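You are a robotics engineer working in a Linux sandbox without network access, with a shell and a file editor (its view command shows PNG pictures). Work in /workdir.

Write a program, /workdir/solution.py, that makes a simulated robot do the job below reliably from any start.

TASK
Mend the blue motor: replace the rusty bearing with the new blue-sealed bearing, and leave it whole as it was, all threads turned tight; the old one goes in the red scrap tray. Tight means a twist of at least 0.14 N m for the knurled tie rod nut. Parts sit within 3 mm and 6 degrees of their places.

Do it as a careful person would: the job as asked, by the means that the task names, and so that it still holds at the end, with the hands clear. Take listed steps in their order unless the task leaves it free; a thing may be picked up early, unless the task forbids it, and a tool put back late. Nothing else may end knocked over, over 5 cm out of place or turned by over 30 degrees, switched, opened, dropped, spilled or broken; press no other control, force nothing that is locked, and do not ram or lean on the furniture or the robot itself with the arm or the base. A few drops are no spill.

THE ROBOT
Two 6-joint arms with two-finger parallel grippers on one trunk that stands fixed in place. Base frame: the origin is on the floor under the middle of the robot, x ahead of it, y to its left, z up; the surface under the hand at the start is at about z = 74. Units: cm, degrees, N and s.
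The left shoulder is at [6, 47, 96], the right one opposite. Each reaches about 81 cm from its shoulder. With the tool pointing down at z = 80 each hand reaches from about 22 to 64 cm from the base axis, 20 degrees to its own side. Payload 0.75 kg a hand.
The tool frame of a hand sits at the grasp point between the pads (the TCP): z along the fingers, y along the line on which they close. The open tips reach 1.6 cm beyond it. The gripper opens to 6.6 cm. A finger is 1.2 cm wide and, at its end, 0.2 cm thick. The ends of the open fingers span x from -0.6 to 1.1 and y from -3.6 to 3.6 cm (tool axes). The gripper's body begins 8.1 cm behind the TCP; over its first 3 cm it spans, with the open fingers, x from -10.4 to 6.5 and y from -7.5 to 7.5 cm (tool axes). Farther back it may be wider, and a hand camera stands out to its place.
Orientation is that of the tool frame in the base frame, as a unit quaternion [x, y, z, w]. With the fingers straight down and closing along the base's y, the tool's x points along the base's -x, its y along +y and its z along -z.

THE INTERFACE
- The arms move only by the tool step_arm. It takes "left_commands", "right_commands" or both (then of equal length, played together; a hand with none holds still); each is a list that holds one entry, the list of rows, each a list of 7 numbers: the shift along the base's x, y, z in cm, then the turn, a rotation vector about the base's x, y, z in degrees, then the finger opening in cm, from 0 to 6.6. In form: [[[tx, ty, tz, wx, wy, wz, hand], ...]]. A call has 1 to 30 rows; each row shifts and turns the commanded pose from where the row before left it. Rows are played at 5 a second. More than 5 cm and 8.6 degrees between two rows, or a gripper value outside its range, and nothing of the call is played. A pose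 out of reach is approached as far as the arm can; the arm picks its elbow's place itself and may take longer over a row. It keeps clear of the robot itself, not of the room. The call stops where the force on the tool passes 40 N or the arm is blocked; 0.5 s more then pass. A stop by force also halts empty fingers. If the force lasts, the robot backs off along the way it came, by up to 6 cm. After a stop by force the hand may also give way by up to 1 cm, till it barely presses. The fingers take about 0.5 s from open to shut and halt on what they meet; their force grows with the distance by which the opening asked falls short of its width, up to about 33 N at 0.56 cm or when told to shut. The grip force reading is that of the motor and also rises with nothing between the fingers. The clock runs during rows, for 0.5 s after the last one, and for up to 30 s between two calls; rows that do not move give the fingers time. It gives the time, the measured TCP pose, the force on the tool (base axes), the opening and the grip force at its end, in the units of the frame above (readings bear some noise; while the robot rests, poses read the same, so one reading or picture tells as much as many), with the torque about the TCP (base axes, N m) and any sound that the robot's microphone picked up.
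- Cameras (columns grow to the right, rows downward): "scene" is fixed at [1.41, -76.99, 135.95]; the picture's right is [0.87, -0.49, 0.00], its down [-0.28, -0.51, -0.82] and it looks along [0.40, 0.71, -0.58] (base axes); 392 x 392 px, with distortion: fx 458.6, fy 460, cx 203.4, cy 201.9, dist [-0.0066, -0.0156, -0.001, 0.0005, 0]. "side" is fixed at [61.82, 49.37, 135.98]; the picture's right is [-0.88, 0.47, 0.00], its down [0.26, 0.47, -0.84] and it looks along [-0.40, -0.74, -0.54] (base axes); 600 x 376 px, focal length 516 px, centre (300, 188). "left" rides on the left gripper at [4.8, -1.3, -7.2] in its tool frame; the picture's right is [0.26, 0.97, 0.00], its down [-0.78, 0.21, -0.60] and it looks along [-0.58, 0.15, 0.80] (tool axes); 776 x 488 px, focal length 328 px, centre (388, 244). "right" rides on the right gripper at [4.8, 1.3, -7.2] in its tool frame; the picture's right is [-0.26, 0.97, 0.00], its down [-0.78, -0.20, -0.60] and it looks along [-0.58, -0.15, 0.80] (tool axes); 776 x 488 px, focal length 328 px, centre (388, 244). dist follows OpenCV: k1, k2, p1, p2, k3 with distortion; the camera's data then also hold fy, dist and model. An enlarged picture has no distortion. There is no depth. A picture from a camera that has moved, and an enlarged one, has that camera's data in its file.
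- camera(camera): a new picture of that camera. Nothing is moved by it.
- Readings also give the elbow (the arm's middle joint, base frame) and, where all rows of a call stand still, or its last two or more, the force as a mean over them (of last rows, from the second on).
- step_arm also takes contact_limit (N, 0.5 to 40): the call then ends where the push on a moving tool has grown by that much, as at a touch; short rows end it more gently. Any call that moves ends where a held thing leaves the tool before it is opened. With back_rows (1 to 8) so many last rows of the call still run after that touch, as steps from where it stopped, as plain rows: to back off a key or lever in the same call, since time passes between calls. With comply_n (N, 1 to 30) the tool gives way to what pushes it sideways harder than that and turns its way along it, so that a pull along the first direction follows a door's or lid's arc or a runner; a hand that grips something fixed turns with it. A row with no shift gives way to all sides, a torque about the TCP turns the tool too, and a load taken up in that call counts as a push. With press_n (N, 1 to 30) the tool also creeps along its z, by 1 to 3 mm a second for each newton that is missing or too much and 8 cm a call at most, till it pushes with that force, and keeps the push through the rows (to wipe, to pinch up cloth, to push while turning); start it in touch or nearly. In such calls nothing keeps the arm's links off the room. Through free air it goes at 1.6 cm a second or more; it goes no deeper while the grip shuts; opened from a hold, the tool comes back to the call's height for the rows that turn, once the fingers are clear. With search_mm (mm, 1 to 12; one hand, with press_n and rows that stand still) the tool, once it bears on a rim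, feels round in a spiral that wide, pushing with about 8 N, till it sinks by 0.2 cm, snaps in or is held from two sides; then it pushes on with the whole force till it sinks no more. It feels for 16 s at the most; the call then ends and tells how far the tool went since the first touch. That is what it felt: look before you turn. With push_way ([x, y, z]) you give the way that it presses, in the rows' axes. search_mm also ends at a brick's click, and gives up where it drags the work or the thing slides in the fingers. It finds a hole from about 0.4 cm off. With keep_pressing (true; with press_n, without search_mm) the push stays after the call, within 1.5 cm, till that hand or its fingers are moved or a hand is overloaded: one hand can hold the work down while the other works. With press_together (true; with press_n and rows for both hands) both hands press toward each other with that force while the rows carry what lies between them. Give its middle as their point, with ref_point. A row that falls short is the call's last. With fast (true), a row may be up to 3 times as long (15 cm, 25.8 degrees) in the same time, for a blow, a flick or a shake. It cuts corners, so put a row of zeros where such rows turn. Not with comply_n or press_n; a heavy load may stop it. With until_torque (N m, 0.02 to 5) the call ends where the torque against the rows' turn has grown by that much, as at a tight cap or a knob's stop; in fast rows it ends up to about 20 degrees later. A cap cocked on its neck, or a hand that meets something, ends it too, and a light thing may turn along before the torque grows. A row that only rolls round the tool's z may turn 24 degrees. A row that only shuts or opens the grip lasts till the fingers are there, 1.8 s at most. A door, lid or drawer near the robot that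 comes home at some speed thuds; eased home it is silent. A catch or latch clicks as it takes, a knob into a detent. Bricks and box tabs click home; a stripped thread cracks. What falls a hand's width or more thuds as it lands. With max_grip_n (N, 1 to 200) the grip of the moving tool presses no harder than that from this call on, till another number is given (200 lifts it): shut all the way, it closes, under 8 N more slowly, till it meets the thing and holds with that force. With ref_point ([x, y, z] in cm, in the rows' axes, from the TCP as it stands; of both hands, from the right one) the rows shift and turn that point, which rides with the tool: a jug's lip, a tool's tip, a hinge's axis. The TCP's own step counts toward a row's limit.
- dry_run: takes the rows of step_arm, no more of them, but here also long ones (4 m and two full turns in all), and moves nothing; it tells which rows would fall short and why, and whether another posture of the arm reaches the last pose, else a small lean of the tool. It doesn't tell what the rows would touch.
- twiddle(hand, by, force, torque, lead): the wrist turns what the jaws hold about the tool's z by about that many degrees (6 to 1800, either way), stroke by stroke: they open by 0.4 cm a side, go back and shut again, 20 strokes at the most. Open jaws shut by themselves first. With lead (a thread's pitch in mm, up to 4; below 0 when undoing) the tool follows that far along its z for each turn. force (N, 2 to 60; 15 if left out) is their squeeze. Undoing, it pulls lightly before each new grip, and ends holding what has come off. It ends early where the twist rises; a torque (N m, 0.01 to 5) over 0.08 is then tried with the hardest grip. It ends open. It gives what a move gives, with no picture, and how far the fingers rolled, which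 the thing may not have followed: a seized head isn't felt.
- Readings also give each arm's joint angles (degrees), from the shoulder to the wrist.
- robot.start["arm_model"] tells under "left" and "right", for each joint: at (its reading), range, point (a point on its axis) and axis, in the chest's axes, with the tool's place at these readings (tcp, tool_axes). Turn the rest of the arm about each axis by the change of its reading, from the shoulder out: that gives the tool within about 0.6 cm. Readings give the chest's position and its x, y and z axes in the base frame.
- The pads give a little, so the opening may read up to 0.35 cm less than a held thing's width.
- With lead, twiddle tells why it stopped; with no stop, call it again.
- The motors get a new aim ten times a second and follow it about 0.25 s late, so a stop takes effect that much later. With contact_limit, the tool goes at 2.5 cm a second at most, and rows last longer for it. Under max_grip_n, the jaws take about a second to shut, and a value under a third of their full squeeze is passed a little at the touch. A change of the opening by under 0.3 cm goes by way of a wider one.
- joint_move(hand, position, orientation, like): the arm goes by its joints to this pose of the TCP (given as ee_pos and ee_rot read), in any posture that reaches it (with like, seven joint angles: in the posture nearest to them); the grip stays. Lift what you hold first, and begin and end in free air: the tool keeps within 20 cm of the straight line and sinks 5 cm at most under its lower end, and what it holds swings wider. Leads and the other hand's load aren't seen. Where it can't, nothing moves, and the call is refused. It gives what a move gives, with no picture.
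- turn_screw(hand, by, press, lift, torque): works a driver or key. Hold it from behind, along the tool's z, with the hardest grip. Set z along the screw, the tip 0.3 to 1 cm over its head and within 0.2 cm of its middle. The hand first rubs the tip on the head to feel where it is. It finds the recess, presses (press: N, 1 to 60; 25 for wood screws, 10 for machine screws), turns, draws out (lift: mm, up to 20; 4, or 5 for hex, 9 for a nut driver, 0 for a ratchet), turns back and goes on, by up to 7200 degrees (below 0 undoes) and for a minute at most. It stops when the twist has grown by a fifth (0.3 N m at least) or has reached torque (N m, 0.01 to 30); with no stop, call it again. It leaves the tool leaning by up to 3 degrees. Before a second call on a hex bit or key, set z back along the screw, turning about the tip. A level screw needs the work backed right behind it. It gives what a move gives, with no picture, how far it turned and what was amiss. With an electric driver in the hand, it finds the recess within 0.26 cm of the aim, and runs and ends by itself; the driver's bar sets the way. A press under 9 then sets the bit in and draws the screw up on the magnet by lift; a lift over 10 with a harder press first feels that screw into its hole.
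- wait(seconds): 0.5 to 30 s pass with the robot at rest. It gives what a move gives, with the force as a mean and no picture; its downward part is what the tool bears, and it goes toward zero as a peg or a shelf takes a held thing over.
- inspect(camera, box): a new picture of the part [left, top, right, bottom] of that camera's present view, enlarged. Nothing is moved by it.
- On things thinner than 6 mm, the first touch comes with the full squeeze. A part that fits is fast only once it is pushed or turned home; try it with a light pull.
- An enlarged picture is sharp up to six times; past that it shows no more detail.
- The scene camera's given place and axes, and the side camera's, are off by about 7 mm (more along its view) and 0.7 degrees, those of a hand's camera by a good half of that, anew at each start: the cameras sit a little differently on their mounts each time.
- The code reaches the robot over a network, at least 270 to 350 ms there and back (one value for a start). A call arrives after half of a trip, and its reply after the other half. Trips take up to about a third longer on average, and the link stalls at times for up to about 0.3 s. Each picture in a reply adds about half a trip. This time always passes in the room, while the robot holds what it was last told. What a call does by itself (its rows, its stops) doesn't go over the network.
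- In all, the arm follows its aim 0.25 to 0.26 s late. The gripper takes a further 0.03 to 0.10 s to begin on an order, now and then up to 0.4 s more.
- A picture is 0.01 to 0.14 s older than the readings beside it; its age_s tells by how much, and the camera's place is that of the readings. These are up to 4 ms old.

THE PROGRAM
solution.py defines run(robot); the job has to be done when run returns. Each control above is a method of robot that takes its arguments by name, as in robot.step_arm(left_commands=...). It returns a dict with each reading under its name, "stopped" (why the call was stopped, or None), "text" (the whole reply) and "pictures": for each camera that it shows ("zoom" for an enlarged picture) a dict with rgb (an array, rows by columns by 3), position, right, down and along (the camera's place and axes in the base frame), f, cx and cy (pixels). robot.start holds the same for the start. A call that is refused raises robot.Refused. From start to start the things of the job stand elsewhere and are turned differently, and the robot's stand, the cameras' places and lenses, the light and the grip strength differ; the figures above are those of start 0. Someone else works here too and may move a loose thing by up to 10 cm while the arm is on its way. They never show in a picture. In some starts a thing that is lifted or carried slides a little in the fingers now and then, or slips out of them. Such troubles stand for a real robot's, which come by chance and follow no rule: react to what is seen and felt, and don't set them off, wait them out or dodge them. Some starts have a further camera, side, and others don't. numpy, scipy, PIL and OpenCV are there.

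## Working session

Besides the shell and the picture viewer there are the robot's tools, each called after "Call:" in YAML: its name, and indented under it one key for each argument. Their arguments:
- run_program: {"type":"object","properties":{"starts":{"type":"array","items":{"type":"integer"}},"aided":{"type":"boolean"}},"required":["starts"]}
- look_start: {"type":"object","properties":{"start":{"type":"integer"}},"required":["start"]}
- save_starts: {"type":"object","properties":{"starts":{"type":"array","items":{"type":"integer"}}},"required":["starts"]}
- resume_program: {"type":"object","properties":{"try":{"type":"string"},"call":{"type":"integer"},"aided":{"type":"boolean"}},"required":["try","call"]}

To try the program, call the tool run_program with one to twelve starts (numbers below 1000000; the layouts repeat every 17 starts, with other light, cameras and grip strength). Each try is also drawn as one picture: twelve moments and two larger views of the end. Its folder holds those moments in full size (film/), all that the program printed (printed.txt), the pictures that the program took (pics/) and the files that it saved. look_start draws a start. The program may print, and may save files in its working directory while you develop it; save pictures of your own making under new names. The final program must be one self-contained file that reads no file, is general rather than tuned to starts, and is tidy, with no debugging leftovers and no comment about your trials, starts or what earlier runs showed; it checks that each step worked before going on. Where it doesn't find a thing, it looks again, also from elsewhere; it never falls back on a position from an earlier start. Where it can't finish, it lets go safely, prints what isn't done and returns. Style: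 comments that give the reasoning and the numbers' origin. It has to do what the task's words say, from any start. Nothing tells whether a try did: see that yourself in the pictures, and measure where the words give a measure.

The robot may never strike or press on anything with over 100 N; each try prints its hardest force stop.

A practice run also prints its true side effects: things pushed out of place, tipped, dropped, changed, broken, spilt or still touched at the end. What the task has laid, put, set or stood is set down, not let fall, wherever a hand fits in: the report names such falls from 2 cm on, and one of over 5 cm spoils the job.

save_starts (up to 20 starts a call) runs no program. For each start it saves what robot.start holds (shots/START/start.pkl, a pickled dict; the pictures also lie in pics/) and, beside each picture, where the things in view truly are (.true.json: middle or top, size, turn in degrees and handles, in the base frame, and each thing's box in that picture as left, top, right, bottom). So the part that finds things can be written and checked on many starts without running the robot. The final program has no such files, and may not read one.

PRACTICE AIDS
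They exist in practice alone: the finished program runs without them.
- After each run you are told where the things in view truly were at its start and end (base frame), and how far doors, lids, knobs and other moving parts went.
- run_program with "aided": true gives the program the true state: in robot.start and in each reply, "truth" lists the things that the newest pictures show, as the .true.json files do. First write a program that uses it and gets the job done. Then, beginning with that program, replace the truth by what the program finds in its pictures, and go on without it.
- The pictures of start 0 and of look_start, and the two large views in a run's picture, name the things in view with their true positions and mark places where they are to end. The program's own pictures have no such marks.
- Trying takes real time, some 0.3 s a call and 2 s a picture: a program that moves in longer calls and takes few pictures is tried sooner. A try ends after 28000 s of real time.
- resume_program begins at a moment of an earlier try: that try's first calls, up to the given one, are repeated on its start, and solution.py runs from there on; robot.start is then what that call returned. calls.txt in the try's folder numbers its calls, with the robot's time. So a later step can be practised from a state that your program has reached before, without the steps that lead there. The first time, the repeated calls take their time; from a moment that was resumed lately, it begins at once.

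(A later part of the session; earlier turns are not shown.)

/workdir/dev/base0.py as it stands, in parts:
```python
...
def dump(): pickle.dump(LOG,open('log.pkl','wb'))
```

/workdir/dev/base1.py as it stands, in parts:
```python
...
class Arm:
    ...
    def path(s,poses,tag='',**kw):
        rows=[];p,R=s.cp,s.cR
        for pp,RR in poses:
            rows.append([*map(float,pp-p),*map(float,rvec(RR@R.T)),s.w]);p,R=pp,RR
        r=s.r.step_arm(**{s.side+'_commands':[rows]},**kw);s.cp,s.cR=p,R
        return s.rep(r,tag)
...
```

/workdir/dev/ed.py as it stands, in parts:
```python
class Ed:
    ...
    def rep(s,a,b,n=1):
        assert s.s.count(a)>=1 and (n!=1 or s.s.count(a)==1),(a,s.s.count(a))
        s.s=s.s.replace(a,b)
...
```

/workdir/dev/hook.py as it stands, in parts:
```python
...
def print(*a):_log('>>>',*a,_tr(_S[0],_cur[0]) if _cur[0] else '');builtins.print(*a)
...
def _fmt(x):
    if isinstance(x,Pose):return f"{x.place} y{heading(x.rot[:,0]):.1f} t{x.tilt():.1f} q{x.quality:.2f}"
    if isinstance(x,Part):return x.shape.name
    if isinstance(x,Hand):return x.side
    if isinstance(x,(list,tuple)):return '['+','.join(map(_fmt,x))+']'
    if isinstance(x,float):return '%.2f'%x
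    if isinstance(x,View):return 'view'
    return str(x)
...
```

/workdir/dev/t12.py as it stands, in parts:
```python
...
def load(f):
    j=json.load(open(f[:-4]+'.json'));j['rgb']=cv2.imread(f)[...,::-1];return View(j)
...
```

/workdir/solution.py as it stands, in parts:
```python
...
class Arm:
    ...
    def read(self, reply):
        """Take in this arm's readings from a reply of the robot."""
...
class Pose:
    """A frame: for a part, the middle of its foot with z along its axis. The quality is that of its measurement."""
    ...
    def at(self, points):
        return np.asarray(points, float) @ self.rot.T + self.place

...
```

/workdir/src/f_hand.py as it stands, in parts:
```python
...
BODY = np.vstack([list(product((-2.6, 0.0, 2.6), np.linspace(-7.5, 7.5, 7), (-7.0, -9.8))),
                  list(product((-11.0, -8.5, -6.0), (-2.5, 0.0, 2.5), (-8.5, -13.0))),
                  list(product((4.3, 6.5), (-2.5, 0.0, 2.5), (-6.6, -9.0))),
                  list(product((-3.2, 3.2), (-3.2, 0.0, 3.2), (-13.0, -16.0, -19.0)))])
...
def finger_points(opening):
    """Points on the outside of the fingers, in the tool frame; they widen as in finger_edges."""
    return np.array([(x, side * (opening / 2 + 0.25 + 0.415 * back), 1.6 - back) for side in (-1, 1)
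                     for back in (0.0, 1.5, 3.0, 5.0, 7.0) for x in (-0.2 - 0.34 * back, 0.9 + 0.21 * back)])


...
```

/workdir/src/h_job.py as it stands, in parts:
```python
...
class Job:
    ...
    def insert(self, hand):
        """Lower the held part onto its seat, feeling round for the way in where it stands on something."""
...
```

```bash
cd /workdir && sed -n 400,806p src/h_job.py
```

```text
    def fetch(self, part, hands, goal=None, to_motor=False):
        """Lift a part with one of these hands so that it can put it at a goal, if need be by way of the table."""
        for _ in range(10):
            self.locate(part)
            takers = [part.hand] if part.on_motor and part.hand else self.hands
            plans = [self.plan(hand, part, goal, to_motor) for hand in takers if hand in hands]
            effort, hand, grasp = min(plans + [(np.inf, None, None)], key=lambda plan: plan[0])
            direct = effort < np.inf
            if not direct:
                effort, hand, grasp = min((self.plan(hand, part) for hand in takers), key=lambda plan: plan[0])
            if effort == np.inf:
                self.make_room(part)
                continue
            if not self.approach(hand, part, grasp):
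                continue
            if part.shape is NUT and part.seated() and not part.free:
                part.free = True
                self.unscrew(hand, part)
            else:
                part.free = False   # should a nut not come along, it is unscrewed at the next attempt
                self.close(hand, part, grasp)
            self.lift(hand)
            if direct:
                return hand
            taker = min(hands, key=lambda hand: hand.distance(goal.place))
            self.set_down(hand, self.free_spot(hand, taker, goal, to_motor))
        raise Trouble(f"the {part.shape.name} could not be taken")

    def make_room(self, part):
        """No hand gets at a part: put the nearest larger one on the table somewhere else, or allow a tighter fit."""
        gaps = {each: norm(each.pose.place - part.pose.place) - each.shape.radius for each in self.bench.parts
                if each.pose and not each.on_motor and part.shape.radius < each.shape.radius < TRAY.radius}
        neighbour = min(gaps, key=gaps.get, default=None)
        if neighbour and gaps[neighbour] < 9.0:
            part.fallen = True
            hand = self.fetch(neighbour, self.hands)
            self.set_down(hand, self.free_spot(hand, hand))
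        elif part.concession < 1.5:   # the gripper is drawn as a box, whose corners stand out by more than that
            part.concession += 0.5
        else:
            raise Trouble(f"no hand gets at the {part.shape.name}")

    def lift(self, hand):
        """Slowly draw the held part off the table, or along its axis off the motor."""
        part = hand.part
        way = UP if part.shape is NUT or not part.on_motor else part.pose.rot[:, 2]
        tool = (part.pose @ hand.grasp).shifted(way * (part.shape.entry + 0.8 if part.on_motor else 1.5))
        hand.go(tool, pace=0.7)
        if hand.place[2] < tool.place[2] - 1.2:
            raise Trouble(f"the {part.shape.name} didn't come along")
        part.on_motor, part.fallen, part.free, part.concession = False, False, True, 0.0

    def sink(self, hand, tool, lowest, step):
        """Lower the tool in steps toward a height over this pose till something holds it up. Gives its height."""
        # The joints' friction reads as up to 4.5 N, so a touch shows mainly in that the soft arm stays behind its aim.
        height = hand.place[2] - tool.place[2]
        for aim in np.linspace(height, lowest, max(1, int(np.ceil((height - lowest) / step))) + 1)[1:]:
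            hand.go(tool.shifted(UP * aim), pace=0.5)
            height = hand.place[2] - tool.place[2]
            if height > aim + 0.25 and hand.force[2] > 4.5 or height > aim + 0.7:
                break
        return height

    def release(self, hand, part, pose):
        """Open the fingers and draw them back till they are just clear of the part."""
        hand.grip(part.opening())
        part.pose, hand.part = pose, None
        hand.go(hand.tool @ Pose(-UP * (part.shape.height - part.shape.tip + 1.2)), pace=1.2)

    def set_down(self, hand, goal):
        """Lower the held part till it stands, then let go. Its height is in doubt by up to 1.3 cm either way."""
        tool = goal @ hand.grasp
        self.travel(hand, tool.shifted(UP * 1.3), within=0.3)
        self.release(hand, hand.part, goal.shifted(UP * self.sink(hand, tool, -1.3, 0.35)))

    def measure_hold(self, hand):
        """See how the part sits in the fingers; it may have slid down or swung about the pads."""
        part, held = hand.part, hand.grasp.inverse()
        view = hand.view(part.hull(0.6, hand.tool @ held))
        pivot = Pose([part.shape.bite, 0.0, 1.1])
        guesses = (hand.tool @ pivot @ Pose([0.0, 0.0, slide], turn([0.0, swing, 0.0])) @ pivot.inverse() @ held
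                   for swing in (0.0, 5.0, -5.0, 11.0, -11.0, 18.0, -18.0, 27.0, -27.0) for slide in (0.0, 0.4, 0.8))
        best = best_fit(fit_shape(view, part.shape, guess, 3.0, 10.0) for guess in guesses)
        if best.quality < SEEN:
            raise Trouble(f"the {part.shape.name} isn't seen in the fingers")
        hand.grasp = best.inverse() @ hand.tool
        return best

    def remove(self, part):
        """Take a part off the motor, set it on the table and see that it lies there."""
        self.locate(part)
        if part.on_motor:
            hand = self.fetch(part, [part.hand])
            self.set_down(hand, self.free_spot(hand, hand))
            if not self.examine(hand, part, 1.5, 20.0):
                self.search(part)
                self.remove(part)

    def look_at_tray(self, hand):
        """Find the tray under the hand. False if it isn't where it was thought to be."""
        tray = self.bench.tray
        planned = tray.pose.place
        seen = spot([hand.view()], TRAY, grid(planned, [14.0, 14.0, 0.0], 0.4))   # it may have been moved by 10 cm
        if seen.quality > 0.35:   # partly in view: enough to go and look from there
            tray.pose = seen
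        return seen.quality > 0.5 and norm(seen.place - planned) < 3.0

    def scrap(self, part):
        """Set a part down in the middle of the tray, and see that it lies within its walls."""
        tray = self.bench.tray
        self.locate(tray)
        hand = self.fetch(part, self.hands, tray.pose.shifted(UP * TRAY_FLOOR))
        for _ in range(4):
            effort, goal = self.best_turn(hand, tray.pose.shifted(UP * TRAY_FLOOR), False)
            if effort == np.inf:
                raise Trouble("this hand doesn't get at the scrap tray")
            lookout = goal @ hand.grasp @ Pose([-2.0, 0.0, -12.0])
            self.travel(hand, lookout)
            if self.look_at_tray(hand):
                break
        else:
            tray.last, tray.pose = tray.pose, None
            raise Trouble("the scrap tray isn't where it was")
        self.set_down(hand, self.best_turn(hand, tray.pose.shifted(UP * TRAY_FLOOR), False)[1])
        self.examine(hand, part, 1.0)
        hand.go(lookout)
        self.look_at_tray(hand)
        if np.any(np.abs(tray.pose.inverse().at(part.pose.place)[:2]) > [6.0, 5.0]):
            raise Trouble("it doesn't lie in the tray")

    def insert(self, hand):
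        """Lower the held part onto its seat, feeling round for the way in where it stands on something."""
        part, shape = hand.part, hand.part.shape
        goal = self.best_turn(hand, part.seat, True)[1]
        rest = NUT_REST if shape is NUT else 0.0
        self.travel(hand, (goal @ hand.grasp).shifted(UP * (shape.entry + 1.0)))
        if not part.hand:   # this hand hasn't measured the seat, and the other hand's figures are up to 1 cm off
            goal = self.bearing_seat(hand, goal)
            if not goal:
                raise Trouble("the open motor isn't seen")
            part.seat = goal
        for shift, spin in pecks(shape):
            self.measure_hold(hand)
            tool = goal.shifted(shift).spun(spin) @ hand.grasp
            if 180.0 - tool.tilt() > MOST_LEAN_AT_MOTOR + 5.0:
                raise Trouble("it has swung too far in the fingers")
            hand.go(tool.shifted(UP * min(hand.place[2] - tool.place[2], shape.entry + 1.0)), within=0.4 * shape.play)
            clicks = hand.clicks
            height = self.sink(hand, tool, rest - 0.3, 0.3 if shape is NUT else 0.45)
            for push in (8.0, 16.0, 24.0):   # a catch needs a few N; the fingers slide at about 18
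                if shape.clicks and height < 1.0 and hand.clicks == clicks:
                    hand.go(tool.shifted(-0.1 * UP), push=-push * UP, rest=2)
            # The part may have slid up in the fingers, so its own height decides, not the tool's.
            pose = self.measure_hold(hand)
            if pose.place[2] - goal.place[2] < rest + 0.3 and pose.tilt() < 5.0:
                return pose
            hand.go(hand.tool.shifted(UP * 1.2), pace=0.6)
        raise Trouble(f"the {shape.name} doesn't go on")

    def fit(self, part):
        """Put a part on the motor, and see that it sits there within the task's 3 mm and 6 degrees."""
        hand = part.hand
        part.started = part.started and self.approach(hand, part, self.plan(hand, part)[2])
        if not part.started:
            hand = self.fetch(part, [part.hand] if part.hand else self.hands, part.seat, True)
            part.pose, part.on_motor = self.insert(hand), True
        if part.shape is NUT:
            self.screw_on(hand, part)
        self.release(hand, part, part.pose)
        if not self.examine(hand, part, 0.8, 8.0):
            raise Trouble(f"the {part.shape.name} isn't seen on the motor")
        # A part that is down on its seat is centred by it, so the height tells; the sideways reading is rougher.
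        miss = part.seat.inverse() @ part.pose
        if norm(miss.place[:2]) > 0.6 or abs(miss.place[2]) > 0.3:
            raise Trouble(f"the {part.shape.name} is {norm(miss.place):.2f} cm off its seat")
        if part.shape.period and abs(wrap(heading(miss.rot[:, 0]), part.shape.period)) > 5.0:
            raise Trouble(f"the {part.shape.name} is turned on its seat")

    # ---- nuts

    def stroke(self, hand, nut, way, angle, **options):
        """Open, roll back, centre the fingers on the nut, shut, and turn it anticlockwise (way 1) or clockwise."""
        # The rolled tool's axis wanders by some millimetres, so the fingers are centred anew for each stroke.
        # The count errs toward tight: a stroke that is cut short counts when tightening, not when undoing.
        hand.part, roll = None, -way * STROKE / 2
        hand.grip(nut.opening() - 0.1, 2, roll - hand.roll(hand.tool))
        nut.pose = nut.seat.shifted(UP * np.clip(NUT_PITCH * nut.undone / 360.0, 0.0, NUT_REST))
        hand.go(Pose(nut.pose.place) @ NUT.grasp(hand.azimuth(nut.pose.place) + roll, 0.0), within=0.15)
        nut.undone += min(0.0, way * angle)
        hand.grip(0.0, 4, way * angle, **options)
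        if not hand.holds(nut):
            raise Trouble("the fingers lost the nut")
        nut.undone += max(0.0, way * angle)

    def unscrew(self, hand, nut):
        """Turn the nut off the whole thread and keep hold of it."""
        self.stroke(hand, nut, 1, STROKE)
        while nut.undone < THREAD + 100.0:
            self.stroke(hand, nut, 1, STROKE)
        hand.part, hand.grasp = nut, Pose(nut.pose.place).inverse() @ hand.tool
        nut.pose = Pose(nut.pose.place)

    def screw_on(self, hand, nut):
        """Long strokes while the seat is sure to be far, then short steps till the twist is there.

        A long stroke on a seated nut would make the fingers walk off it. The twist counts only when it comes in a
        fresh grip, after a first rise, since a nut that is gripped off centre can make the reading rise as well.
        """
        if not nut.started:
            nut.undone, nut.started, nut.free = THREAD, True, False
        while nut.undone > STROKE + 100.0:   # lightly gripped, and at first pressed down so that the thread takes
            self.stroke(hand, nut, -1, STROKE, push=-6.0 * UP * (nut.undone > THREAD - 2 * STROKE), squeeze=12.0)
        seated = False
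        for _ in range(9):
            self.stroke(hand, nut, -1, 0.0)
            for _ in range(11):   # the wrist's travel in one grip
                hand.spin(-14.0 if seated else -23.9)
                nut.undone = max(0.0, nut.undone - 23.9)
                if hand.torque[2] > TIGHT - 0.02:
                    break
            if seated and hand.torque[2] >= TIGHT + WRIST_FRICTION and hand.holds(nut):
                return
            seated = hand.torque[2] > TIGHT - 0.02
        nut.started = False
        raise Trouble("the nut doesn't get tight")

    # ---- parts that have fallen over

    def locate(self, part):
        """See to it that a part's place is known, and that it can be taken from above."""
        for _ in range(10):
            part.pinched = False
            if not part.pose:
                self.search(part)
            if part.pose.tilt() < (ASKEW if part.shape is NUT else UPSET):
                return
            self.upend(part)
        raise Trouble(f"the {part.shape.name} can't be stood up")

    @staticmethod
    def bites(part, yaw, lean):
        """Where, in its own frame, the pads can take a fallen part: across its top, or the cowl by wall or knob."""
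        if part.shape is not COWL:
            return [UP * (part.shape.height - 0.5)]
        if abs(lean) > 180.0 - UPSET:
            return [leaning(yaw, 0.0) @ [0.0, side * 6.0, -1.6] for side in (-1, 1)]
        return [COWL.grasp(yaw, lean).at(PAD)] * bool(abs(lean) < UPSET)

    def tipping_grasps(self, part):
        """Ways to tip a nut, a bearing or the cowl up by leaning the hand the other way.

        That turns it by some 90 degrees at the most. So it is put upright if it can be, else on its side, else on
        its head. Let go within about 25 degrees of upright, a nut stands up, and a bearing lies down from 72.
        """
        axis, settling = part.pose.rot[:, 2], 50.0 if part.shape in BEARINGS else 13.0
        frame = Pose(part.pose.place, turn(UP * heading(axis)) @ turn([0.0, part.pose.tilt(), 0.0]))
        for lean in np.arange(-180.0, 180.0, 3.0):
            for stage, (tilt, leeway) in enumerate(((0.0, settling), (80.0, 32.0), (180.0, 0.0))):
                wanted = lean - np.copysign(tilt, lean)
                put_lean = np.clip(wanted, *LEAN_RANGE)
                if abs(wanted - put_lean) <= leeway:
                    break
            for yaw in YAWS:
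                rot = frame.rot @ leaning(yaw, lean)
                if rot[2, 2] < -0.62 and abs(rot[2, 1]) < 0.55:   # from above, with both fingers about as high
                    drawback = 20.0 * (stage + abs(rot[2, 1])) + abs(wanted - put_lean) / 3.0 + abs(put_lean) / 30.0
                    drawback += 2.0 * part.shape.radius * (rot[2, 0] > 0)   # from above, the camera sees half of it
                    for bite in self.bites(part, yaw, lean):
                        yield Upending(drawback, frame.at(bite), rot, rot, leaning(0.0, put_lean), stage == 0,
                                       part.shape is COWL and abs(lean) > UPSET)
        if part.shape is NUT and abs(axis[2]) < 0.5:   # with no room beside it, take it by its ends into the open
            for rot in (leaning(heading(axis) + side, lean) for side in (-90.0, 90.0) for lean in range(-48, 49, 6)):
                yield Upending(26.0, NUT.middle(part.pose), rot, rot, DOWN, False)

    @staticmethod
    def rolling_grasps(part):
        """Ways to turn the fan or the shield over by pinching its edge and rolling the wrist.

        The gripper's body keeps the tool 30 degrees or more off the level. The disc rests on its narrow hub, so it
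        tips into line with the pads as they shut. It is put down on its far edge, and settles from there.
        """
        radius, _, thickness = part.shape.body[0]
        for yaw, side, skew in product(YAWS, (-1, 1), range(-40, 41, 5)):
            frame = part.pose.spun(yaw)
            rot, aligned = (frame.rot @ turn([side * lean, 0.0, 0.0]) @ DOWN for lean in (90.0 + skew, 90.0))
            if rot[2, 2] < -0.5:
                bite = frame.at([0.0, -side * (radius - 0.9), thickness / 2])
                yield Upending(abs(skew) / 3.0, bite, rot, aligned, turn([side * 62.0, 0.0, 0.0]) @ DOWN, True, True)

    def upend(self, part):
        """Take a part that has fallen over, and put it down upright, or nearer to that."""
        shape, floor, plans = part.shape, part.shape.lowest(part.pose), []
        for way in self.rolling_grasps(part) if shape in (FAN, SHIELD) else self.tipping_grasps(part):
            tool, part.pinched = Pose(way.bite - way.rot @ PAD, way.rot), way.pinch
            tool = tool.shifted(UP * max(0.0, floor + 0.2 - tool.at(finger_points(part.opening() - 0.6))[:, 2].min()))
            plans += [(way.drawback + self.effort(hand, part, tool, False) + (180.0 - tool.tilt()) / 30.0,
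                       hand, part.pose.inverse() @ tool, way) for hand in self.hands]
        effort, hand, grasp, way = min(plans + [(np.inf, None, None, None)], key=lambda plan: plan[0])
        if effort == np.inf:
            return self.make_room(part)
        # How it will lie on the table, in a frame under its middle; the grasp is restated for that frame.
        lie = Pose(np.zeros(3), way.put @ way.aligned.T @ part.pose.rot)
        lie = lie.shifted(-np.r_[shape.middle(lie)[:2], shape.lowest(lie)])
        part.pinched = way.pinch
        if not self.approach(hand, part, grasp):
            return
        self.close(hand, part, grasp)
        self.lift(hand)
        hand.grasp = Pose(lie.at(grasp.at(PAD)) - way.put @ PAD, way.put)
        next_grasps = [] if way.stands else [shape.grasp(heading(-lie.rot[:, 2]), LEAN_RANGE[1])]
        self.set_down(hand, self.free_spot(hand, hand, next_grasps=next_grasps))
        part.pose, part.fallen = part.pose @ (Pose(np.zeros(3)) if way.stands else lie), True
        if not self.examine(hand, part, shape.stray()):
            self.search(part)

    # ---- the job

    def let_go(self, hand):
        """After a mishap: set down what the hand still holds, or open it, and get clear."""
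        part = hand.part
        if part and not hand.holds(part):   # it has slipped out, so it is to be sought under the hand
            part.last, part.pose = Pose(hand.place, (hand.tool @ hand.grasp.inverse()).rot), None
        elif part and norm(hand.place - (part.pose @ hand.grasp).place) > 1.0:
            self.set_down(hand, self.free_spot(hand, hand))   # one that hasn't come off its place is left there
            part.on_motor, part.fallen = False, True
        elif not part:
            hand.mishaps.append(hand.tool)
        hand.part = None
        hand.grip(hand.opening or min(6.6, hand.width + 1.2))
        hand.go(hand.tool.shifted(UP * max(0.0, 99.0 - hand.place[2])), pace=1.5)   # 6 cm over the whole motor

    def persist(self, step, part):
        """Do a step, and begin it anew where something goes wrong."""
        name = f"{step.__name__} the {part.shape.name}"
        for attempt in range(6):
            try:
                for hand in self.hands:
                    if attempt and not hand.resting:
                        self.let_go(hand)
                step(part)
                self.to_do.remove(name)
                return
            except (Trouble, self.robot.Refused) as trouble:
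                print(f"Trying to {name}: {trouble}")
        raise Trouble(f"can't {name}")

    def look_at_shield(self, hand, shield):
        """Measure the shield, whose turn tells where the nuts are. It also levels the hand, which a nut can't."""
        for _ in range(3):
            self.travel(self.use(hand), shield.pose @ self.plan(hand, shield)[2] @ Pose([0.0, 0.0, -8.0]), 6.6)
            if self.examine(hand, shield, 2.5):
                return
        raise Trouble("the end shield isn't seen")

    def work(self):
        """The whole repair."""
        bench = self.bench
        cowl = self.survey()
        cowl.hand = self.worker
        self.persist(self.remove, cowl)
        bench.motor = Pose(cowl.seat.place - UP * COWL_FOOT, bench.motor.rot)
        fan = self.add(FAN, bench.motor.shifted(UP * FAN_FOOT))
        fan.hand = self.worker
        self.persist(self.remove, fan)
        shield = self.add(SHIELD, bench.motor.shifted(UP * SHIELD_FOOT))
        self.look_at_shield(self.worker, shield)
        nuts = [self.add(NUT, shield.pose @ Pose([x, 0.0, NUT_FOOT])) for x in (-ROD_RADIUS, ROD_RADIUS)]
        nuts.sort(key=lambda nut: self.worker.distance(nut.pose.place))
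        for nut in nuts:
            nut.hand = self.nearest_hand(nut.pose.place)
            if nut.hand is not self.worker:
                self.look_at_shield(nut.hand, shield)
            self.persist(self.remove, nut)
        shield.hand = self.worker
        self.persist(self.remove, shield)
        old = self.add(OLD_BEARING, shield.seat.shifted(UP * BEARING_FOOT))
        try:
            self.persist(self.scrap, old)
        except Trouble:
            if old.pose and old.on_motor:   # otherwise it is out of the way, and the motor can still be made whole
                raise
            self.withdraw()
        bench.new.seat = shield.seat.shifted(UP * BEARING_FOOT)
        for part in (bench.new, shield, *reversed(nuts), fan, cowl):
            self.persist(self.fit, part)

    def withdraw(self):
        """Leave both hands empty and clear of the work."""
        for hand in self.hands * 3:   # up to three attempts for each
            try:
                if not hand.resting:
                    self.let_go(hand)
                    self.rest(hand)
            except (Trouble, self.robot.Refused) as trouble:
                print(f"Trying to withdraw the {hand.side} hand: {trouble}")


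def run(robot):
    """Mend the motor, leave the hands clear, and say what is not done."""
    job = Job(robot)
    try:
        job.work()
    except Exception as trouble:   # whatever went wrong, the hands are still to let go safely
        print(f"Giving up: {trouble}")
    job.withdraw()
    print(f"Not done: {', '.join(job.to_do)}." if job.to_do else "The motor is mended.")
```

```bash
cd /workdir && cat dev/hook.py && cat dev/build.py && cat dev/t13.py
```

```text
# dev only: logs what the program does beside the truth
import pickle,traceback,builtins,time,functools
np.set_printoptions(suppress=True,precision=2,linewidth=220)
def _log(*a):
    with open('log.txt','a') as f: builtins.print(*a,file=f)
_CAP=[3000]
class _Spy:
    def __init__(s,r): s._r=r;s.start=r.start;s.Refused=r.Refused;s.n=0;s.truth=r.start.get('truth');s.clock=0;s.pics=[];s.calls=[];s.fits=[]
    def __getattr__(s,name):
        f=getattr(s._r,name)
        def g(**k):
            if s.clock>_CAP[0]:raise KeyboardInterrupt('cap')
            r=f(**k);s.n+=1;s.truth=r.get('truth');s.clock=r.get('clock',s.clock)
            if name in('camera','inspect'):
                for c,p in r['pictures'].items():
                    q=dict(p);q['rgb']=cv2.imencode('.jpg',np.asarray(p['rgb'])[...,::-1],[cv2.IMWRITE_JPEG_QUALITY,95,cv2.IMWRITE_JPEG_SAMPLING_FACTOR,cv2.IMWRITE_JPEG_SAMPLING_FACTOR_444])[1];s.pics.append(dict(n=s.n,cam=k.get('camera'),pic=q,truth=s.truth))
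                line=f"{s.n} {name} {k} pic{len(s.pics)-1}"
            else:
                side=k.get('hand') or ('left' if 'left_commands' in k else 'right')
                rows=k.get(side+'_commands',[[]])[0];d=np.sum(rows,0)[:6].round(2).tolist() if rows else ''
                o={a:b for a,b in k.items() if 'commands' not in a and a not in('hand','position','orientation','like') and b!=200}
                ex=[l for l in r['text'].split('\n') if l and not l.startswith(('left','right','chest','clock','stopped','stops so','truth'))]
                line=f"{s.n} {side[0]} t{r.get('clock')} n{len(rows)} {d} {round(rows[-1][6],2) if rows else name} {o or ''} -> {r.get(side+'_ee_pos')} F{r.get(side+'_mean force',r.get(side+'_force'))} Tz{r.get(side+'_ft_torque',[0,0,0])[2]} w{r.get(side+'_gripper_width')} g{r.get(side+'_gripper_force')} {r.get('stopped') or ''} {ex or ''} {_tr(s,_cur[0]) if _cur[0] else ''}"
                s.calls.append(dict(n=s.n,name=name,k=k,r={a:b for a,b in r.items() if a not in('pictures','text')}))
                if r.get('stopped') or ex: _log('      !',s.n,(r.get('stopped') or '')[:110],ex)
            _log('        ',line) if 0 else open('spy.txt','a').write(line+'\n')
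            return r
        return g
def print(*a):_log('>>>',*a,_tr(_S[0],_cur[0]) if _cur[0] else '');builtins.print(*a)
_NAMES={'cowl':'cowl','fan':'cream fan','nut':'nut','end shield':'shield','rusty bearing':'rusty','new bearing':'sealed','scrap tray':'scrap tray','open motor':'blue motor'}
_cur=[None];_S=[None];_depth=[0]
def _truth(s,part):
    T=[t for t in (s.truth or []) if _NAMES[part.shape.name] in t['name'] and 'centre' in t]
    if not T:return None
    ref=part.pose.place if part.pose else np.zeros(3)
    for h in _S[1].hands if len(_S)>1 else []:
        if h.part is part: ref=h.place
    return min(T,key=lambda t:norm(np.array(t['centre'])-ref))
def _tr(s,part):
    t=_truth(s,part)
    return f"T{t['centre']} y{t['yaw']} t{t['tilt']}" if t else 'T-'
def _fmt(x):
    if isinstance(x,Pose):return f"{x.place} y{heading(x.rot[:,0]):.1f} t{x.tilt():.1f} q{x.quality:.2f}"
    if isinstance(x,Part):return x.shape.name
    if isinstance(x,Hand):return x.side
    if isinstance(x,(list,tuple)):return '['+','.join(map(_fmt,x))+']'
    if isinstance(x,float):return '%.2f'%x
    if isinstance(x,View):return 'view'
    return str(x)
def _wrap(name,before):
    if not hasattr(Job,name):return
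    f=getattr(Job,name)
    def g(self,*a,**k):
        s=_S[0];part=next((x for x in a if isinstance(x,Part)),None) or next((x.part for x in a if isinstance(x,Hand)),None)
        hand=next((x for x in a if isinstance(x,Hand)),None)
        if part:_cur[0]=part
        ind='  '*_depth[0]
        if before:_log(f"{ind}[{s.n} t{s.clock:.0f}] {name} {_fmt(a)}")
        _depth[0]+=1;g0=hand.grasp if hand else None
        try:r=f(self,*a,**k)
        finally:_depth[0]-=1
        ex=''
        if name.startswith('examine'):ex=f"{_fmt(part.pose) if r else ''} slant{turn_vector(hand.slant(hand.place)[0])[:2]} {_tr(s,part)} pic{len(s.pics)-1} fits{[round(float(x['pose'].quality),2) for x in s.fits if x['pic']==len(s.pics)-1]}"
        if name=='measure_hold' and hand.grasp:d=hand.grasp.inverse();ex=f"inhand{d.place} turn{turn_vector(d.rot@g0.rot)} {_tr(s,part)} pic{len(s.pics)-1}"
        if name=='twist':ex=f"g{s.calls[-1]['r'][hand.side+'_gripper_force']} {_tr(s,_cur[0])}"
        if name in('sink','release'):ex=f"F{hand.force.round(0)} {_tr(s,part)}"
        if name=='survey':ex=f"leaflet {_fmt(self.bench.leaflet)} tray {_fmt(self.bench.tray.pose)} {_tr(s,self.bench.tray)} new {_fmt(self.bench.new.pose)} cams {[(h.camera.place-h.stated_camera.place,round(h.camera.quality,2)) for h in self.hands]}"
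        if name=='approach' and r:ex=f"roll {hand.roll(hand.tool):.0f} lean {180-hand.tool.tilt():.1f} stretch {hand.stretch(hand.tool):.1f} miss {hand.place-(part.pose@a[2]).place}"
        if not before or ex:_log(f"{ind}[{s.n} t{s.clock:.0f}] {name} {_fmt(part) if part else ''} -> {_fmt(r)} {ex}")
        return r
    g.__name__=name;setattr(Job,name,g)
for _n in('remove','fit','scrap','search','unscrew','screw_on','insert','set_down','survey','tighten','let_go','upend','make_room'):_wrap(_n,True)
for _n in('examine','examine_fallen','measure_hold','sink','release','approach','twist'):_wrap(_n,False)
_fit0=fit_shape
def fit_shape(view,shape,guess,*a,**k):
    p=_fit0(view,shape,guess,*a,**k);s=_S[0];J=_S[1] if len(_S)>1 else None
    cam=s.pics[-1]['cam'];h=[h for h in J.hands if h.side==cam]
    if h:s.fits.append(dict(pic=len(s.pics)-1,shape=shape.name,guess=guess,pose=p,args=a,camera=Pose(view.place,view.axes.T),tool=h[0].tool,slant=h[0].slant(h[0].place)[0],width=h[0].width,held=h[0].part is not None))
    return p
_init0=Job.__init__
def _init(self,*a):_S.append(self);_init0(self,*a)
Job.__init__=_init
_run0=run
def run(robot):
    s=_S[0]=_Spy(robot);t=time.process_time()
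    try:_run0(s)
    except BaseException:_log(traceback.format_exc());builtins.print('CRASH',traceback.format_exc()[-300:])
    finally:
        _log('END t',s.clock,'calls',s.n,'pics',len(s.pics),'cpu %.0f'%(time.process_time()-t))
        P=lambda p:(p.place,p.rot,p.quality)
        pickle.dump(dict(pics=s.pics,calls=s.calls,fits=[{k:P(v) if isinstance(v,Pose) else v for k,v in f.items()} for f in s.fits]),open('spy.pkl','wb'))
_MODE=open('/workdir/dev/mode.txt').read().split()
if len(_MODE):exec(compile(open('/workdir/dev/'+_MODE[0]+'.py').read(),_MODE[0],'exec'))
import glob,sys,ast
code='\n\n'.join(open(f).read().rstrip('\n')+'\n' for f in sorted(glob.glob('/workdir/src/[a-z]_*.py')))
if 'clean' not in sys.argv: code+="\n\nexec(compile(open('/workdir/dev/hook.py').read(),'hook','exec'))\n"
ast.parse(code);open('/workdir/solution.py','w').write(code);print(len(code.split('\n')),'lines')
import pickle,sys,time,collections,json
exec(open(sys.argv[1]).read().split("# dev only: logs")[0])
np.set_printoptions(suppress=True,precision=1,linewidth=200)
class R:
    Refused=Exception
r=R();r.start=pickle.load(open('/workdir/shots/0/start.pkl','rb'))
J=Job(r);b=J.bench;LAY=json.load(open('/workdir/dev/layouts.json'))
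def setup(k):
    v=LAY[str(k)];b.motor=Pose([*v[:2],74]);b.leaflet=Pose([*v[2:4],74],turn(UP*v[4]));b.tray.pose=Pose([*v[5:7],74],turn(UP*v[7]));b.new.pose=None
    b.parts=[b.tray,Part(SHIELD,b.motor.shifted(UP*10),True)]
    b.motor=Pose(b.motor.place)
def boxgap(P,lo,hi):return np.maximum(np.array(lo)-P,P-np.array(hi)).max(1).min()
def real(P):
    Q=P-b.motor.place;r=np.linalg.norm(Q[:,:2],axis=1);g={}
    g['plate']=boxgap(Q,[-7,-7,-9],[7,7,.6]);g['box']=min(boxgap(Q,[5,-3.3,3],[8.9,3.3,8.3]),boxgap(Q,[6.2,-5.3,4.5],[8.2,0,6.5]))
    g['housing']=min(np.maximum(r-6.5,Q[:,2]-10).min(),np.maximum(r-.6,Q[:,2]-15).min(),np.maximum(r-5.6,Q[:,2]-10.6).min(),np.maximum(r-2.1,Q[:,2]-12).min())
    x,y,z=b.leaflet.inverse().at(P).T;g['leaf']=np.maximum(.49*z-.87*(x+9.4),np.abs(y)-21).min()
    x,y,z=np.abs(b.tray.pose.inverse().at(P)).T;g['tray']=np.maximum(np.abs(np.maximum(x-6,y-5))-.4,z-3).min()
    g['plat']=np.maximum(P[:,0]-19,P[:,2]-83).min();g['table']=P[:,2].min()-74;return g
BX=[((-2.5,2.5),(-7.5,7.5),(-9.8,-7.0)),((-11,-6),(-2.3,2.3),(-13,-9)),((4.3,6.5),(-2.4,2.4),(-9,-6.8)),((-3,3),(-3,3),(-20,-10))]
REAL=np.vstack([list(product(*[np.linspace(lo,hi,int((hi-lo)/1.2)+2) for lo,hi in bx])) for bx in BX])
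def fingers(o):return np.array([(x,s*(o/2+k*(.25+.415*bk)),1.6-bk) for s in(-1,1) for k in(0,1) for bk in np.arange(0,7.1,.7) for x in np.linspace(-.1-.34*bk,.84+.21*bk,3)])
class Got(Exception):pass
def app(hand,part,grasp):raise Got(hand,grasp)
J.approach=app
if __name__=='__main__':
  C=collections.Counter();rng=np.random.default_rng(2);t0=time.time();N=int(sys.argv[2]);kind=sys.argv[3]
  for n in range(N):
    while 1:
        setup(n%17);a=rng.uniform(0,6.283);p=b.motor.place+rng.uniform(7.7,13)*np.array([np.cos(a),np.sin(a),0]);q=p-b.motor.place
        shape=NUT if kind!='bearing' else NEW_BEARING;on=np.abs(q[:2]).max()<7-.3
        rot=turn(UP*rng.uniform(0,360))@turn([0,{'nut':rng.choice([66,90]),'up':0,'bearing':0}[kind],0]);pose=Pose(np.zeros(3),rot)
        pose=pose.shifted(p+UP*.6*on-np.r_[shape.middle(pose)[:2],shape.lowest(pose)])
        g=real(pose.at(np.vstack([circle(r_,z,12) for r_,*e in shape.body for z in e]))+UP*.05)
        if min(g.values())>=0:break
    part=Part(shape,pose);part.fallen=True;b.parts.append(part)
    try:
        for _ in range(8):
            if kind=='nut':J.upend(part)
            else:
                e,h,gr=min((J.plan(h,part) for h in J.hands),key=lambda x:x[0])
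                if e<np.inf:raise Got(h,gr)
                J.make_room(part)
    except Trouble:
        C['none']+=1;print(n%17,q[:2],'none');continue
    except Got as e:hand,grasp=e.args
    t=pose@grasp;P=np.vstack([REAL,fingers(part.opening())]);g=real(np.vstack([t.at(P),t.at(P-UP*2.7),t.at(P-UP*5.5)]))
    bad={a:round(float(v),1) for a,v in g.items() if v<-.25}
    C['hit' if bad else 'ok']+=1;C['c%.1f'%part.concession]+=1
    if bad:print(n%17,q[:2],part.concession,hand.side[0],'lean%.0f'%(180-t.tilt()),bad)
  print(sorted(C.items()),'%.1f s each'%((time.time()-t0)/N))
```

```bash
cd /workdir && cat src/c_view.py src/d_fit.py
```

```text
# ==================== Frames and pictures

class Pose:
    """A frame: for a part, the middle of its foot with z along its axis. The quality is that of its measurement."""

    def __init__(self, place, rot=np.eye(3), quality=1.0):
        self.place, self.rot, self.quality = np.array(place, float), rot, quality

    def at(self, points):
        return np.asarray(points, float) @ self.rot.T + self.place

    def __matmul__(self, inner):
        return Pose(self.at(inner.place), self.rot @ inner.rot, inner.quality)

    def inverse(self):
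        return Pose(-self.place @ self.rot, self.rot.T)

    def shifted(self, shift):
        return Pose(self.place + shift, self.rot, self.quality)

    def spun(self, angle):
        return Pose(self.place, self.rot @ turn(UP * angle), self.quality)

    def spun_toward(self, other, period):
        """This frame, turned about its axis by whole periods (freely for none) to come nearest to another."""
        between = self.rot.T @ other.rot
        angle = heading([between[0, 0] + between[1, 1], between[1, 0] - between[0, 1]])
        return self.spun(angle - wrap(angle, period) if period else angle)

    def tilt(self):
        return float(np.degrees(np.arccos(np.clip(self.rot[2, 2], -1.0, 1.0))))

    def levelling(self):
        """The least turn that stands this frame upright."""
        axis = np.cross(self.rot[:, 2], UP)
        return turn(axis / max(norm(axis), 1e-9) * self.tilt())

    def upright(self):
        return Pose(self.place, self.levelling() @ self.rot, self.quality)


def camera_pose(picture):
    axes = np.array([picture["right"], picture["down"], picture["along"]], float)
    return Pose(picture["position"], Rotation.from_matrix(axes.T).as_matrix())


class View:
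    """A picture with its camera. The fixed cameras' distortion is about a pixel and is left out."""

    def __init__(self, picture, camera=None):
        camera = camera or camera_pose(picture)
        self.rgb = np.asarray(picture["rgb"], np.float32)
        self.place, self.axes = camera.place, camera.rot.T
        self.f, self.centre = float(picture["f"]), np.array([picture["cx"], picture["cy"]], float)
        self.open = np.ones(self.rgb.shape[:2], np.float32)   # 0 where the picture is left out
        self.blurs = {}

    def project(self, points):
        """Pixels of these points; those behind the camera come to lie far outside the picture."""
        local = (points - self.place) @ self.axes.T
        return self.centre + self.f * local[..., :2] / np.maximum(local[..., 2:], 0.5)

    def blurred(self, sigma):
        if sigma not in self.blurs:
            self.blurs[sigma] = cv2.GaussianBlur(self.rgb, (0, 0), sigma)
        return self.blurs[sigma]

    def cover(self, corners):
        """Leave out what a convex body hides."""
        hull = cv2.convexHull(self.project(corners).astype(np.int32))
        cv2.fillConvexPoly(self.open, hull, 0.0)

    def shows(self, pixels):
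        return sample(self.open, pixels, 0.0) > 0.99

    def tone(self, weights):
        """A mix of the colours' logarithms: its steps don't depend on brightness or colour cast."""
        if "log" not in self.blurs:
            self.blurs["log"] = np.log(self.blurred(0.8) + 12.0)   # 12 keeps the grain of dark pixels small
        return np.where(self.open > 0, self.blurs["log"] @ np.asarray(weights, np.float32), np.float32("nan"))


def sample(image, pixels, outside=None):
    """Values of an image between its pixels."""
    # OpenCV counts from a pixel's middle, and its maps must be under 32767 a side: hence rows of 512.
    flat = pixels.reshape(-1, 2) - 0.5
    padded = np.zeros((-(-len(flat) // 512) * 512, 2), np.float32)
    padded[:len(flat)] = np.clip(flat, -9.0, 2000.0)
    border = cv2.BORDER_REPLICATE if outside is None else cv2.BORDER_CONSTANT
    values = cv2.remap(image, padded.reshape(-1, 512, 2), None, cv2.INTER_LINEAR,
                       borderMode=border, borderValue=outside or 0.0)
    return values.reshape(len(padded), -1)[:len(flat)].reshape(pixels.shape[:-1] + image.shape[2:])


def grid(middle, reaches, step):
    """Points round a middle, as far as the reaches along x, y and z."""
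    counts = np.ceil(np.asarray(reaches) / step)
    axes = [np.arange(-count, count + 1) for count in counts]
    return middle + np.stack(np.meshgrid(*axes, indexing="ij"), -1).reshape(-1, 3) * step


def scan(views, weights, inner, outer, places):
    """For each place, how clearly the tone drops from an outline's inner points to its outer ones."""
    score = np.zeros(len(places))
    for view in views:
        tone = view.tone(weights)
        for pair in zip(inner, outer):
            high, low = (sample(tone, view.project(places + point), np.nan) for point in pair)
            step = np.nan_to_num(high - low)
            # Clipped, so that a whole outline beats a few very strong edges; the small term only breaks ties.
            score += np.clip(step, -1.0, 1.0) + 0.05 * np.clip(step, 0.0, 2.0)
    return score / len(inner)


def find_edges(image, pixels, normals, contrasts, reach):
    """Offset and strength of the best edge along each normal: a peak of the slope, the nearer the better."""
    steps = np.arange(-reach - 1.5, reach + 1.51, 0.5)
    profile = sample(image, pixels[:, None] + normals[:, None] * steps[:, None])
    slope, steps = profile[:, 2:] - profile[:, :-2], steps[1:-1]
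    strength = np.where(contrasts.any(1)[:, None], np.einsum("nsc,nc->ns", slope, contrasts),
                        np.linalg.norm(slope, axis=2))
    peaks = (strength[:, 1:-1] >= strength[:, :-2]) & (strength[:, 1:-1] >= strength[:, 2:])
    best = np.argmax(strength[:, 1:-1] * peaks * np.exp(-0.5 * (steps[1:-1] / (0.7 * reach)) ** 2), axis=1)
    rows = np.arange(len(best))
    before, peak, after = (strength[rows, best + k] for k in range(3))
    # The top of the parabola through three samples, which lie half a pixel apart.
    fine = np.clip(0.25 * (before - after) / np.minimum(before - 2 * peak + after, -1e-6), -0.5, 0.5)
    return steps[best + 1] + fine, peak * peaks[rows, best]
# ==================== Fitting models of edges

# A model is an array with one row for each point of its edges: the point, the edge's direction there, the outward
# direction (3 numbers each), the change of colour going outward (3) and the side from which it is seen (1).
ANY = np.zeros(3)                       # a change of any kind
BRIGHT = np.ones(3) / 3 ** 0.5
BLUE = np.array([-0.6, 0.0, 0.8])
YELLOW = np.array([0.55, 0.25, -0.8])
NEAR, FAR, BOTH = 1, -1, 0              # the half of a ring that faces the camera, the other half, or all of it
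CLEAR_EDGE = 5.0                        # grey levels a pixel; several times what the grain leaves after blurring


def circle(radius, height, count):
    """Points round the z axis."""
    angles = (np.arange(count) + 0.25) * 2 * np.pi / count
    return np.c_[radius * np.cos(angles), radius * np.sin(angles), np.full(count, float(height))]


def ring(radius, height, contrast=ANY, half=BOTH, count=48, middle=(0.0, 0.0)):
    """A level circular edge; contrast is the change of colour across it, going outward."""
    out = circle(1.0, 0.0, count)
    return np.c_[out * radius + [*middle, height], np.cross(UP, out), out, np.tile([*contrast, half], (count, 1))]


def line(start, end, out, contrast=ANY, count=6):
    """A straight edge; contrast is the change of colour across it, going the way of out."""
    start, end = np.array(start, float), np.array(end, float)
    rest = np.r_[(end - start) / norm(end - start), out, contrast, BOTH]
    return np.c_[np.linspace(start, end, count), np.tile(rest, (count, 1))]


def spokes(inner, outer, width, height, contrast, angles, count=6):
    """Both edges of the tops of radial bars."""
    edges = np.vstack([line([inner, side * width / 2, height], [outer, side * width / 2, height], [0, side, 0],
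                            contrast, count) for side in (-1, 1)])
    return np.vstack([np.c_[(edges[:, :9].reshape(-1, 3) @ turn(UP * angle).T).reshape(-1, 9), edges[:, 9:]]
                      for angle in angles])


def hidden(points, eye, solids):
    """Which points lie behind one of the upright cylinders (radius, foot, top) on the part's axis."""
    behind = np.zeros(len(points), bool)
    way = eye - points
    for radius, foot, top in solids:
        ends = np.sort((np.array([foot + 0.02, top - 0.02]) - points[:, 2:]) / way[:, 2:], axis=1).clip(0.0, 1.0)
        nearest = -np.sum(points[:, :2] * way[:, :2], axis=1) / np.sum(way[:, :2] ** 2, axis=1)
        nearest = points[:, :2] + way[:, :2] * nearest.clip(ends[:, 0], ends[:, 1])[:, None]
        behind |= (ends[:, 1] > ends[:, 0]) & (np.linalg.norm(nearest, axis=1) < radius)
    return behind


def edges_in_view(view, edges, solids, pose):
    """The edge points that the picture should show: place, pixel, normal in the picture, contrast."""
    points = pose.at(edges[:, :3])
    pixels = view.project(points)
    along = view.project(points + 0.01 * edges[:, 3:6] @ pose.rot.T) - pixels
    out = view.project(points + 0.01 * edges[:, 6:9] @ pose.rot.T) - pixels
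    normals = along[:, ::-1] * [1.0, -1.0] / np.maximum(np.linalg.norm(along, axis=1), 1e-9)[:, None]
    normals *= np.sign(np.sum(normals * out, axis=1))[:, None]
    eye = pose.inverse().at(view.place)
    facing = np.sum((eye - edges[:, :3]) * edges[:, 6:9], axis=1) * edges[:, 12] >= 0
    seen = facing & view.shows(pixels) & ~hidden(edges[:, :3], eye, solids)
    return points[seen], pixels[seen], normals[seen], edges[seen, 9:12]


def fit_edges(view, edges, solids, guess, tilt_doubt, yaw_doubt=5.0, first_reach=0.25, grain=0.012):
    """Pull a model's edges onto the picture's. The quality is the share of them that met one.

    The guess counts as a measurement too, good to 1 cm and to the doubts in degrees. Edges are sought within
    first_reach cm, then ever nearer; grain is how far, in cm, a true edge may lie off the model's.
    """
    pose = Pose(guess.place, guess.rot, 0.0)
    scale = view.f / max((pose.at(edges[:, :3].mean(axis=0)) - view.place) @ view.axes[2], 3.0)
    noise = max(0.5, grain * scale)
    image = view.blurred(round(float(np.clip(noise, 0.8, 3.0)), 1))
    doubts = np.array([1.0, 1.0, 1.0, tilt_doubt, tilt_doubt, yaw_doubt])
    for reach in np.geomspace(first_reach, 0.04 + 2 * grain, 7):
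        points, pixels, normals, contrasts = edges_in_view(view, edges, solids, pose)
        if len(points) < 20:
            return Pose(pose.place, pose.rot, 0.0)
        offsets, strengths = find_edges(image, pixels, normals, contrasts, max(2.0, reach * scale))
        strengths *= max(1.0, min(noise, 3.0))   # the blur has flattened the slopes by as much
        depths = (points - view.place) @ view.axes[2]
        sideways = np.sum(normals * (pixels - view.centre), axis=1) / view.f
        slopes = np.c_[normals, -sideways] @ view.axes * (view.f / depths)[:, None]
        jacobian = np.c_[slopes, np.radians(np.cross(points - pose.place, slopes))]
        drift = np.r_[pose.place - guess.place, turn_vector(pose.rot @ guess.rot.T)]
        step = np.zeros(6)
        # Least squares in which points far off the fit lose their weight, since they belong to other edges.
        # Neighbours share their errors, so all the points together count as 30 measurements.
        for width in np.geomspace(max(noise, 0.4 * reach * scale), max(noise, 0.12 * reach * scale), 5):
            weights = np.clip(strengths / CLEAR_EDGE, 0.0, 1.0) / (1 + ((offsets - jacobian @ step) / width) ** 2) ** 2
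            weights *= 30.0 / len(points) / noise ** 2
            step = np.linalg.solve(jacobian.T @ (jacobian * weights[:, None]) + np.diag(doubts ** -2),
                                   jacobian.T @ (weights * offsets) - drift / doubts ** 2)
        met = (np.abs(offsets - jacobian @ step) < 1.6 * noise) & (strengths > 0.4 * CLEAR_EDGE)
        # A model of which under three tenths are in view is marked down: a few points fit anywhere.
        pose = Pose(pose.place + step[:3], turn(step[3:]) @ pose.rot, met.sum() / max(len(met), 0.3 * len(edges)))
    return pose


def best_spin(view, marks, solids, pose, angles):
    """The turn about its own axis that lays a part's marks on the picture's edges."""
    reach = max(1.0, 0.06 * view.f / norm(pose.place - view.place))

    def clearness(angle):
        _, pixels, normals, contrasts = edges_in_view(view, marks, solids, pose.spun(angle))
        if not len(pixels):
            return 0.0
        return np.clip(find_edges(view.blurred(0.8), pixels, normals, contrasts, reach)[1], 0.0, 2 * CLEAR_EDGE).sum()
    return pose.spun(max(angles, key=clearness))


def finger_edges(width):
    """The outline of both fingers as the hand's camera sees it, in the tool frame.

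    The tips' corners and the slopes of the edges that run up from them are measured in the hand cameras' pictures.
    """
    edges = []
    for side in (-1, 1):
        pad = side * (width / 2 + 0.01)
        near, far, back = np.array([[0.837, pad, 1.6], [-0.109, pad, 1.6], [0.837, pad + side * 0.223, 1.6]])
        up_pad, up_back = np.array([[-0.338, side * 0.088, -1.0], [0.209, side * 0.415, -1.0]])
        edges += [line(0.85 * near + 0.15 * far, 0.15 * near + 0.85 * far, [0, -side * 0.7, 0.7], BRIGHT, 8),
                  line(far + 0.1 * up_pad, far + 2.5 * up_pad, [-0.7, -side * 0.7, 0], BRIGHT, 14),
                  line(back + 0.1 * up_back, back + 1.6 * up_back, [0.7, side * 0.7, 0], BRIGHT, 12)]
    return np.vstack(edges)


def finger_corners(width, side):
    """Corners of a convex body that covers one finger in the picture, in the tool frame."""
    corners = [(0.9, -0.03, 1.66), (-0.17, -0.03, 1.66), (0.9, 0.28, 1.66), (-0.17, 0.28, 1.66),
               (1.9, 0.3, -3.0), (-1.75, 0.3, -3.0), (1.9, 2.3, -3.0), (-1.75, 2.3, -3.0),
               (2.0, 5.5, -5.5), (-4.0, 5.5, -5.5), (-3.6, 0.45, -6.5)]
    return np.array([(x, side * (width / 2 + y), z) for x, y, z in corners])


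def find_camera(picture, stated, width):
    """Where the hand's camera truly sits in the tool frame, from the fingers in its picture.

    Its stated place is off by about 4 mm, twice the play of most parts; 1.2 cm and more each way are searched.
    """
    view, edges = View(picture, stated), finger_edges(width)
    # The fingers are nearly black. Clipped like this, only the step from them to anything lighter is left.
    view.rgb = np.clip(view.rgb.max(axis=2, keepdims=True), 35.0, 90.0).repeat(3, axis=2)
    places = grid(np.zeros(3), [1.5, 1.2, 1.8], 0.1)
    across = 0.15 * edges[:, 6:9]
    score = scan([view], -BRIGHT, edges[:, :3] - across, edges[:, :3] + across, places)
    fingers = fit_edges(view, edges, [], Pose(places[np.argmax(score)]), 0.2, 0.2, 0.15)
    camera = fingers.inverse() @ stated
    return Pose(camera.place, camera.rot, fingers.quality)
```

```bash
cd /workdir && python3 - <<'E'
import sys;sys.path.insert(0,'/workdir/dev')
from ed import Ed
with Ed('src/f_hand.py') as e:
    e.rep("""    return np.array([(x, side * (opening / 2 + 0.25 + 0.415 * back), 1.6 - back) for side in (-1, 1)
                     for back in (0.0, 1.5, 3.0, 5.0, 7.0) for x in (-0.2 - 0.34 * back, 0.9 + 0.21 * back)])
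""","""    back, side, x = np.array(list(product(range(8), (-1, 1), (0.0, 0.5, 1.0))), float).T
    return np.c_[-0.2 - 0.34 * back + x * (1.1 + 0.55 * back), side * (opening / 2 + 0.25 + 0.415 * back), 1.6 - back]
""")
with Ed('src/h_job.py') as e:
    e.rep("""        elif part.concession < 1.5:   # the gripper is drawn as a box, whose corners stand out by more than that
""","""        elif part.concession < 1.0:   # about the doubt in the sizes of the gripper's body and in the motor's place
""")
with Ed('dev/hook.py') as e:
    e.rep("""ex=f"leaflet {_fmt""","""ex=f"motor {_fmt(self.bench.motor)} leaflet {_fmt""")
E
python3 dev/build.py clean
cat > /tmp/plat.py <<'E'
import pickle
exec(open('/workdir/solution.py').read())
np.set_printoptions(suppress=True,precision=1,linewidth=200)
rows=[]
for s in (68,73,76):
    D=pickle.load(open(f'/workdir/runs/028_start{s}/plat.pkl','rb'))
    for p,rot,o,text in D:
        t=Pose(p,np.array(rot));P=t.at(np.vstack([BODY,finger_points(o)]))
        rows.append((s,P,text))
print(len(rows))
import collections
print(collections.Counter(r[2][:150] for r in rows).most_common(6))
pickle.dump(rows,open('/tmp/platrows.pkl','wb'))
E
python3 /tmp/plat.py; ls dev; sed -n 1,60p dev/plat*.py 2>/dev/null
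```

```text
1858 lines
705
[('every row is in reach', 223), ("right hand would fall short: row 2 (row 2: the arm would meet the robot's body; short by 9.7 cm and 0.0 degrees; no clear posture reaches the last pos", 44), ("right hand would fall short: row 2 (row 2: the arm would meet the robot's body; short by 9.5 cm and 0.0 degrees; no clear posture reaches the last pos", 32), ("right hand would fall short: row 2 (row 2: the arm would meet the robot's body; short by 5.4 cm and 0.0 degrees; no clear posture reaches the last pos", 31), ("right hand would fall short: row 2 (row 2: the arm would meet the robot's body; short by 1.4 cm and 0.0 degrees; no clear posture reaches the last pos", 28), ("right hand would fall short: row 2 (row 2: the arm would meet the robot's body; short by 8.5 cm and 0.0 degrees; no clear posture reaches the last pos", 25)]
__pycache__
base0.py
base1.py
boxes.txt
brief.py
build.py
cal1.py
cal2.py
cal3.py
cal4.py
cal5.py
drop1.py
drop2.py
drop3.py
ed.py
ex.py
exp1.py
f.sh
f1.py
fell.py
fing.py
flip1.py
fr1.py
fr2.py
g1.py
g2.py
hook.py
kin0.py
l.sh
lay.py
layouts.json
leaf.py
leaf2.py
lib.py
mod1.py
mode.txt
mont.py
moved.py
n1.py
n2.py
n3.py
n4.py
pfit.py
plat.py
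plot.py
q1.py
q2.py
r1.py
r2.py
r3.py
r4.py
r5.py
rec.py
rim1.py
rimdata.py
s.sh
same.py
shape1.py
short.py
show.py
slipper.py
spy.py
st1.py
stop1.py
t1.py
t10.py
t11.py
t12.py
t13.py
t2.py
t3.py
t4.py
t5.py
t6.py
t7.py
t8.py
t9.py
trace.py
tw.py
tw2.py
u1.py
u10.py
u2.py
u3.py
u4.py
u5.py
u6.py
u7.py
u8.py
u9.py
vis0.py
def _work(self):
    s=_S[0];out=[]
    for h in self.hands:self.rest(h)
    k=int(abs(self.hands[0].camera.place[0])*1e5);rng=np.random.default_rng(k)
    hand=self.hands[1]
    t=hand.upright(np.array([30.,-10,100]));hand.jump(t.place,t.rot)
    for i in range(260):
        p=np.array([rng.uniform(14,27),rng.uniform(-20,5),rng.choice([75.8,75.8,77.,80,84])]);roll=rng.uniform(-130,130);lean=rng.choice([0,0,8,16,25,36,-8,-16,-25]);op=rng.choice([3.3,4.2,5.3])
        rot=leaning(hand.azimuth(p)+roll,lean);tool=Pose(p,rot)
        b,r=hand.wrist_angles(tool)
        if not(28<hand.stretch(tool)<58 and abs(r)<140 and 12<b<115):continue
        a,ar=hand.aim
        rows=[[*(p*[1,1,0]+[0,0,100]-a),*turn_vector(rot@ar.T),op],[0,0,p[2]-100,0,0,0,op]]
        try:r=s._r.dry_run(right_commands=[[[round(float(v),2) for v in row] for row in rows]]);txt=r['text']
        except Exception as e:txt='EXC '+str(e)
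        out.append((p,rot,op,txt))
    pickle.dump(out,open('plat.pkl','wb'))
    for h in self.hands:h.resting=True
Job.work=_work
```

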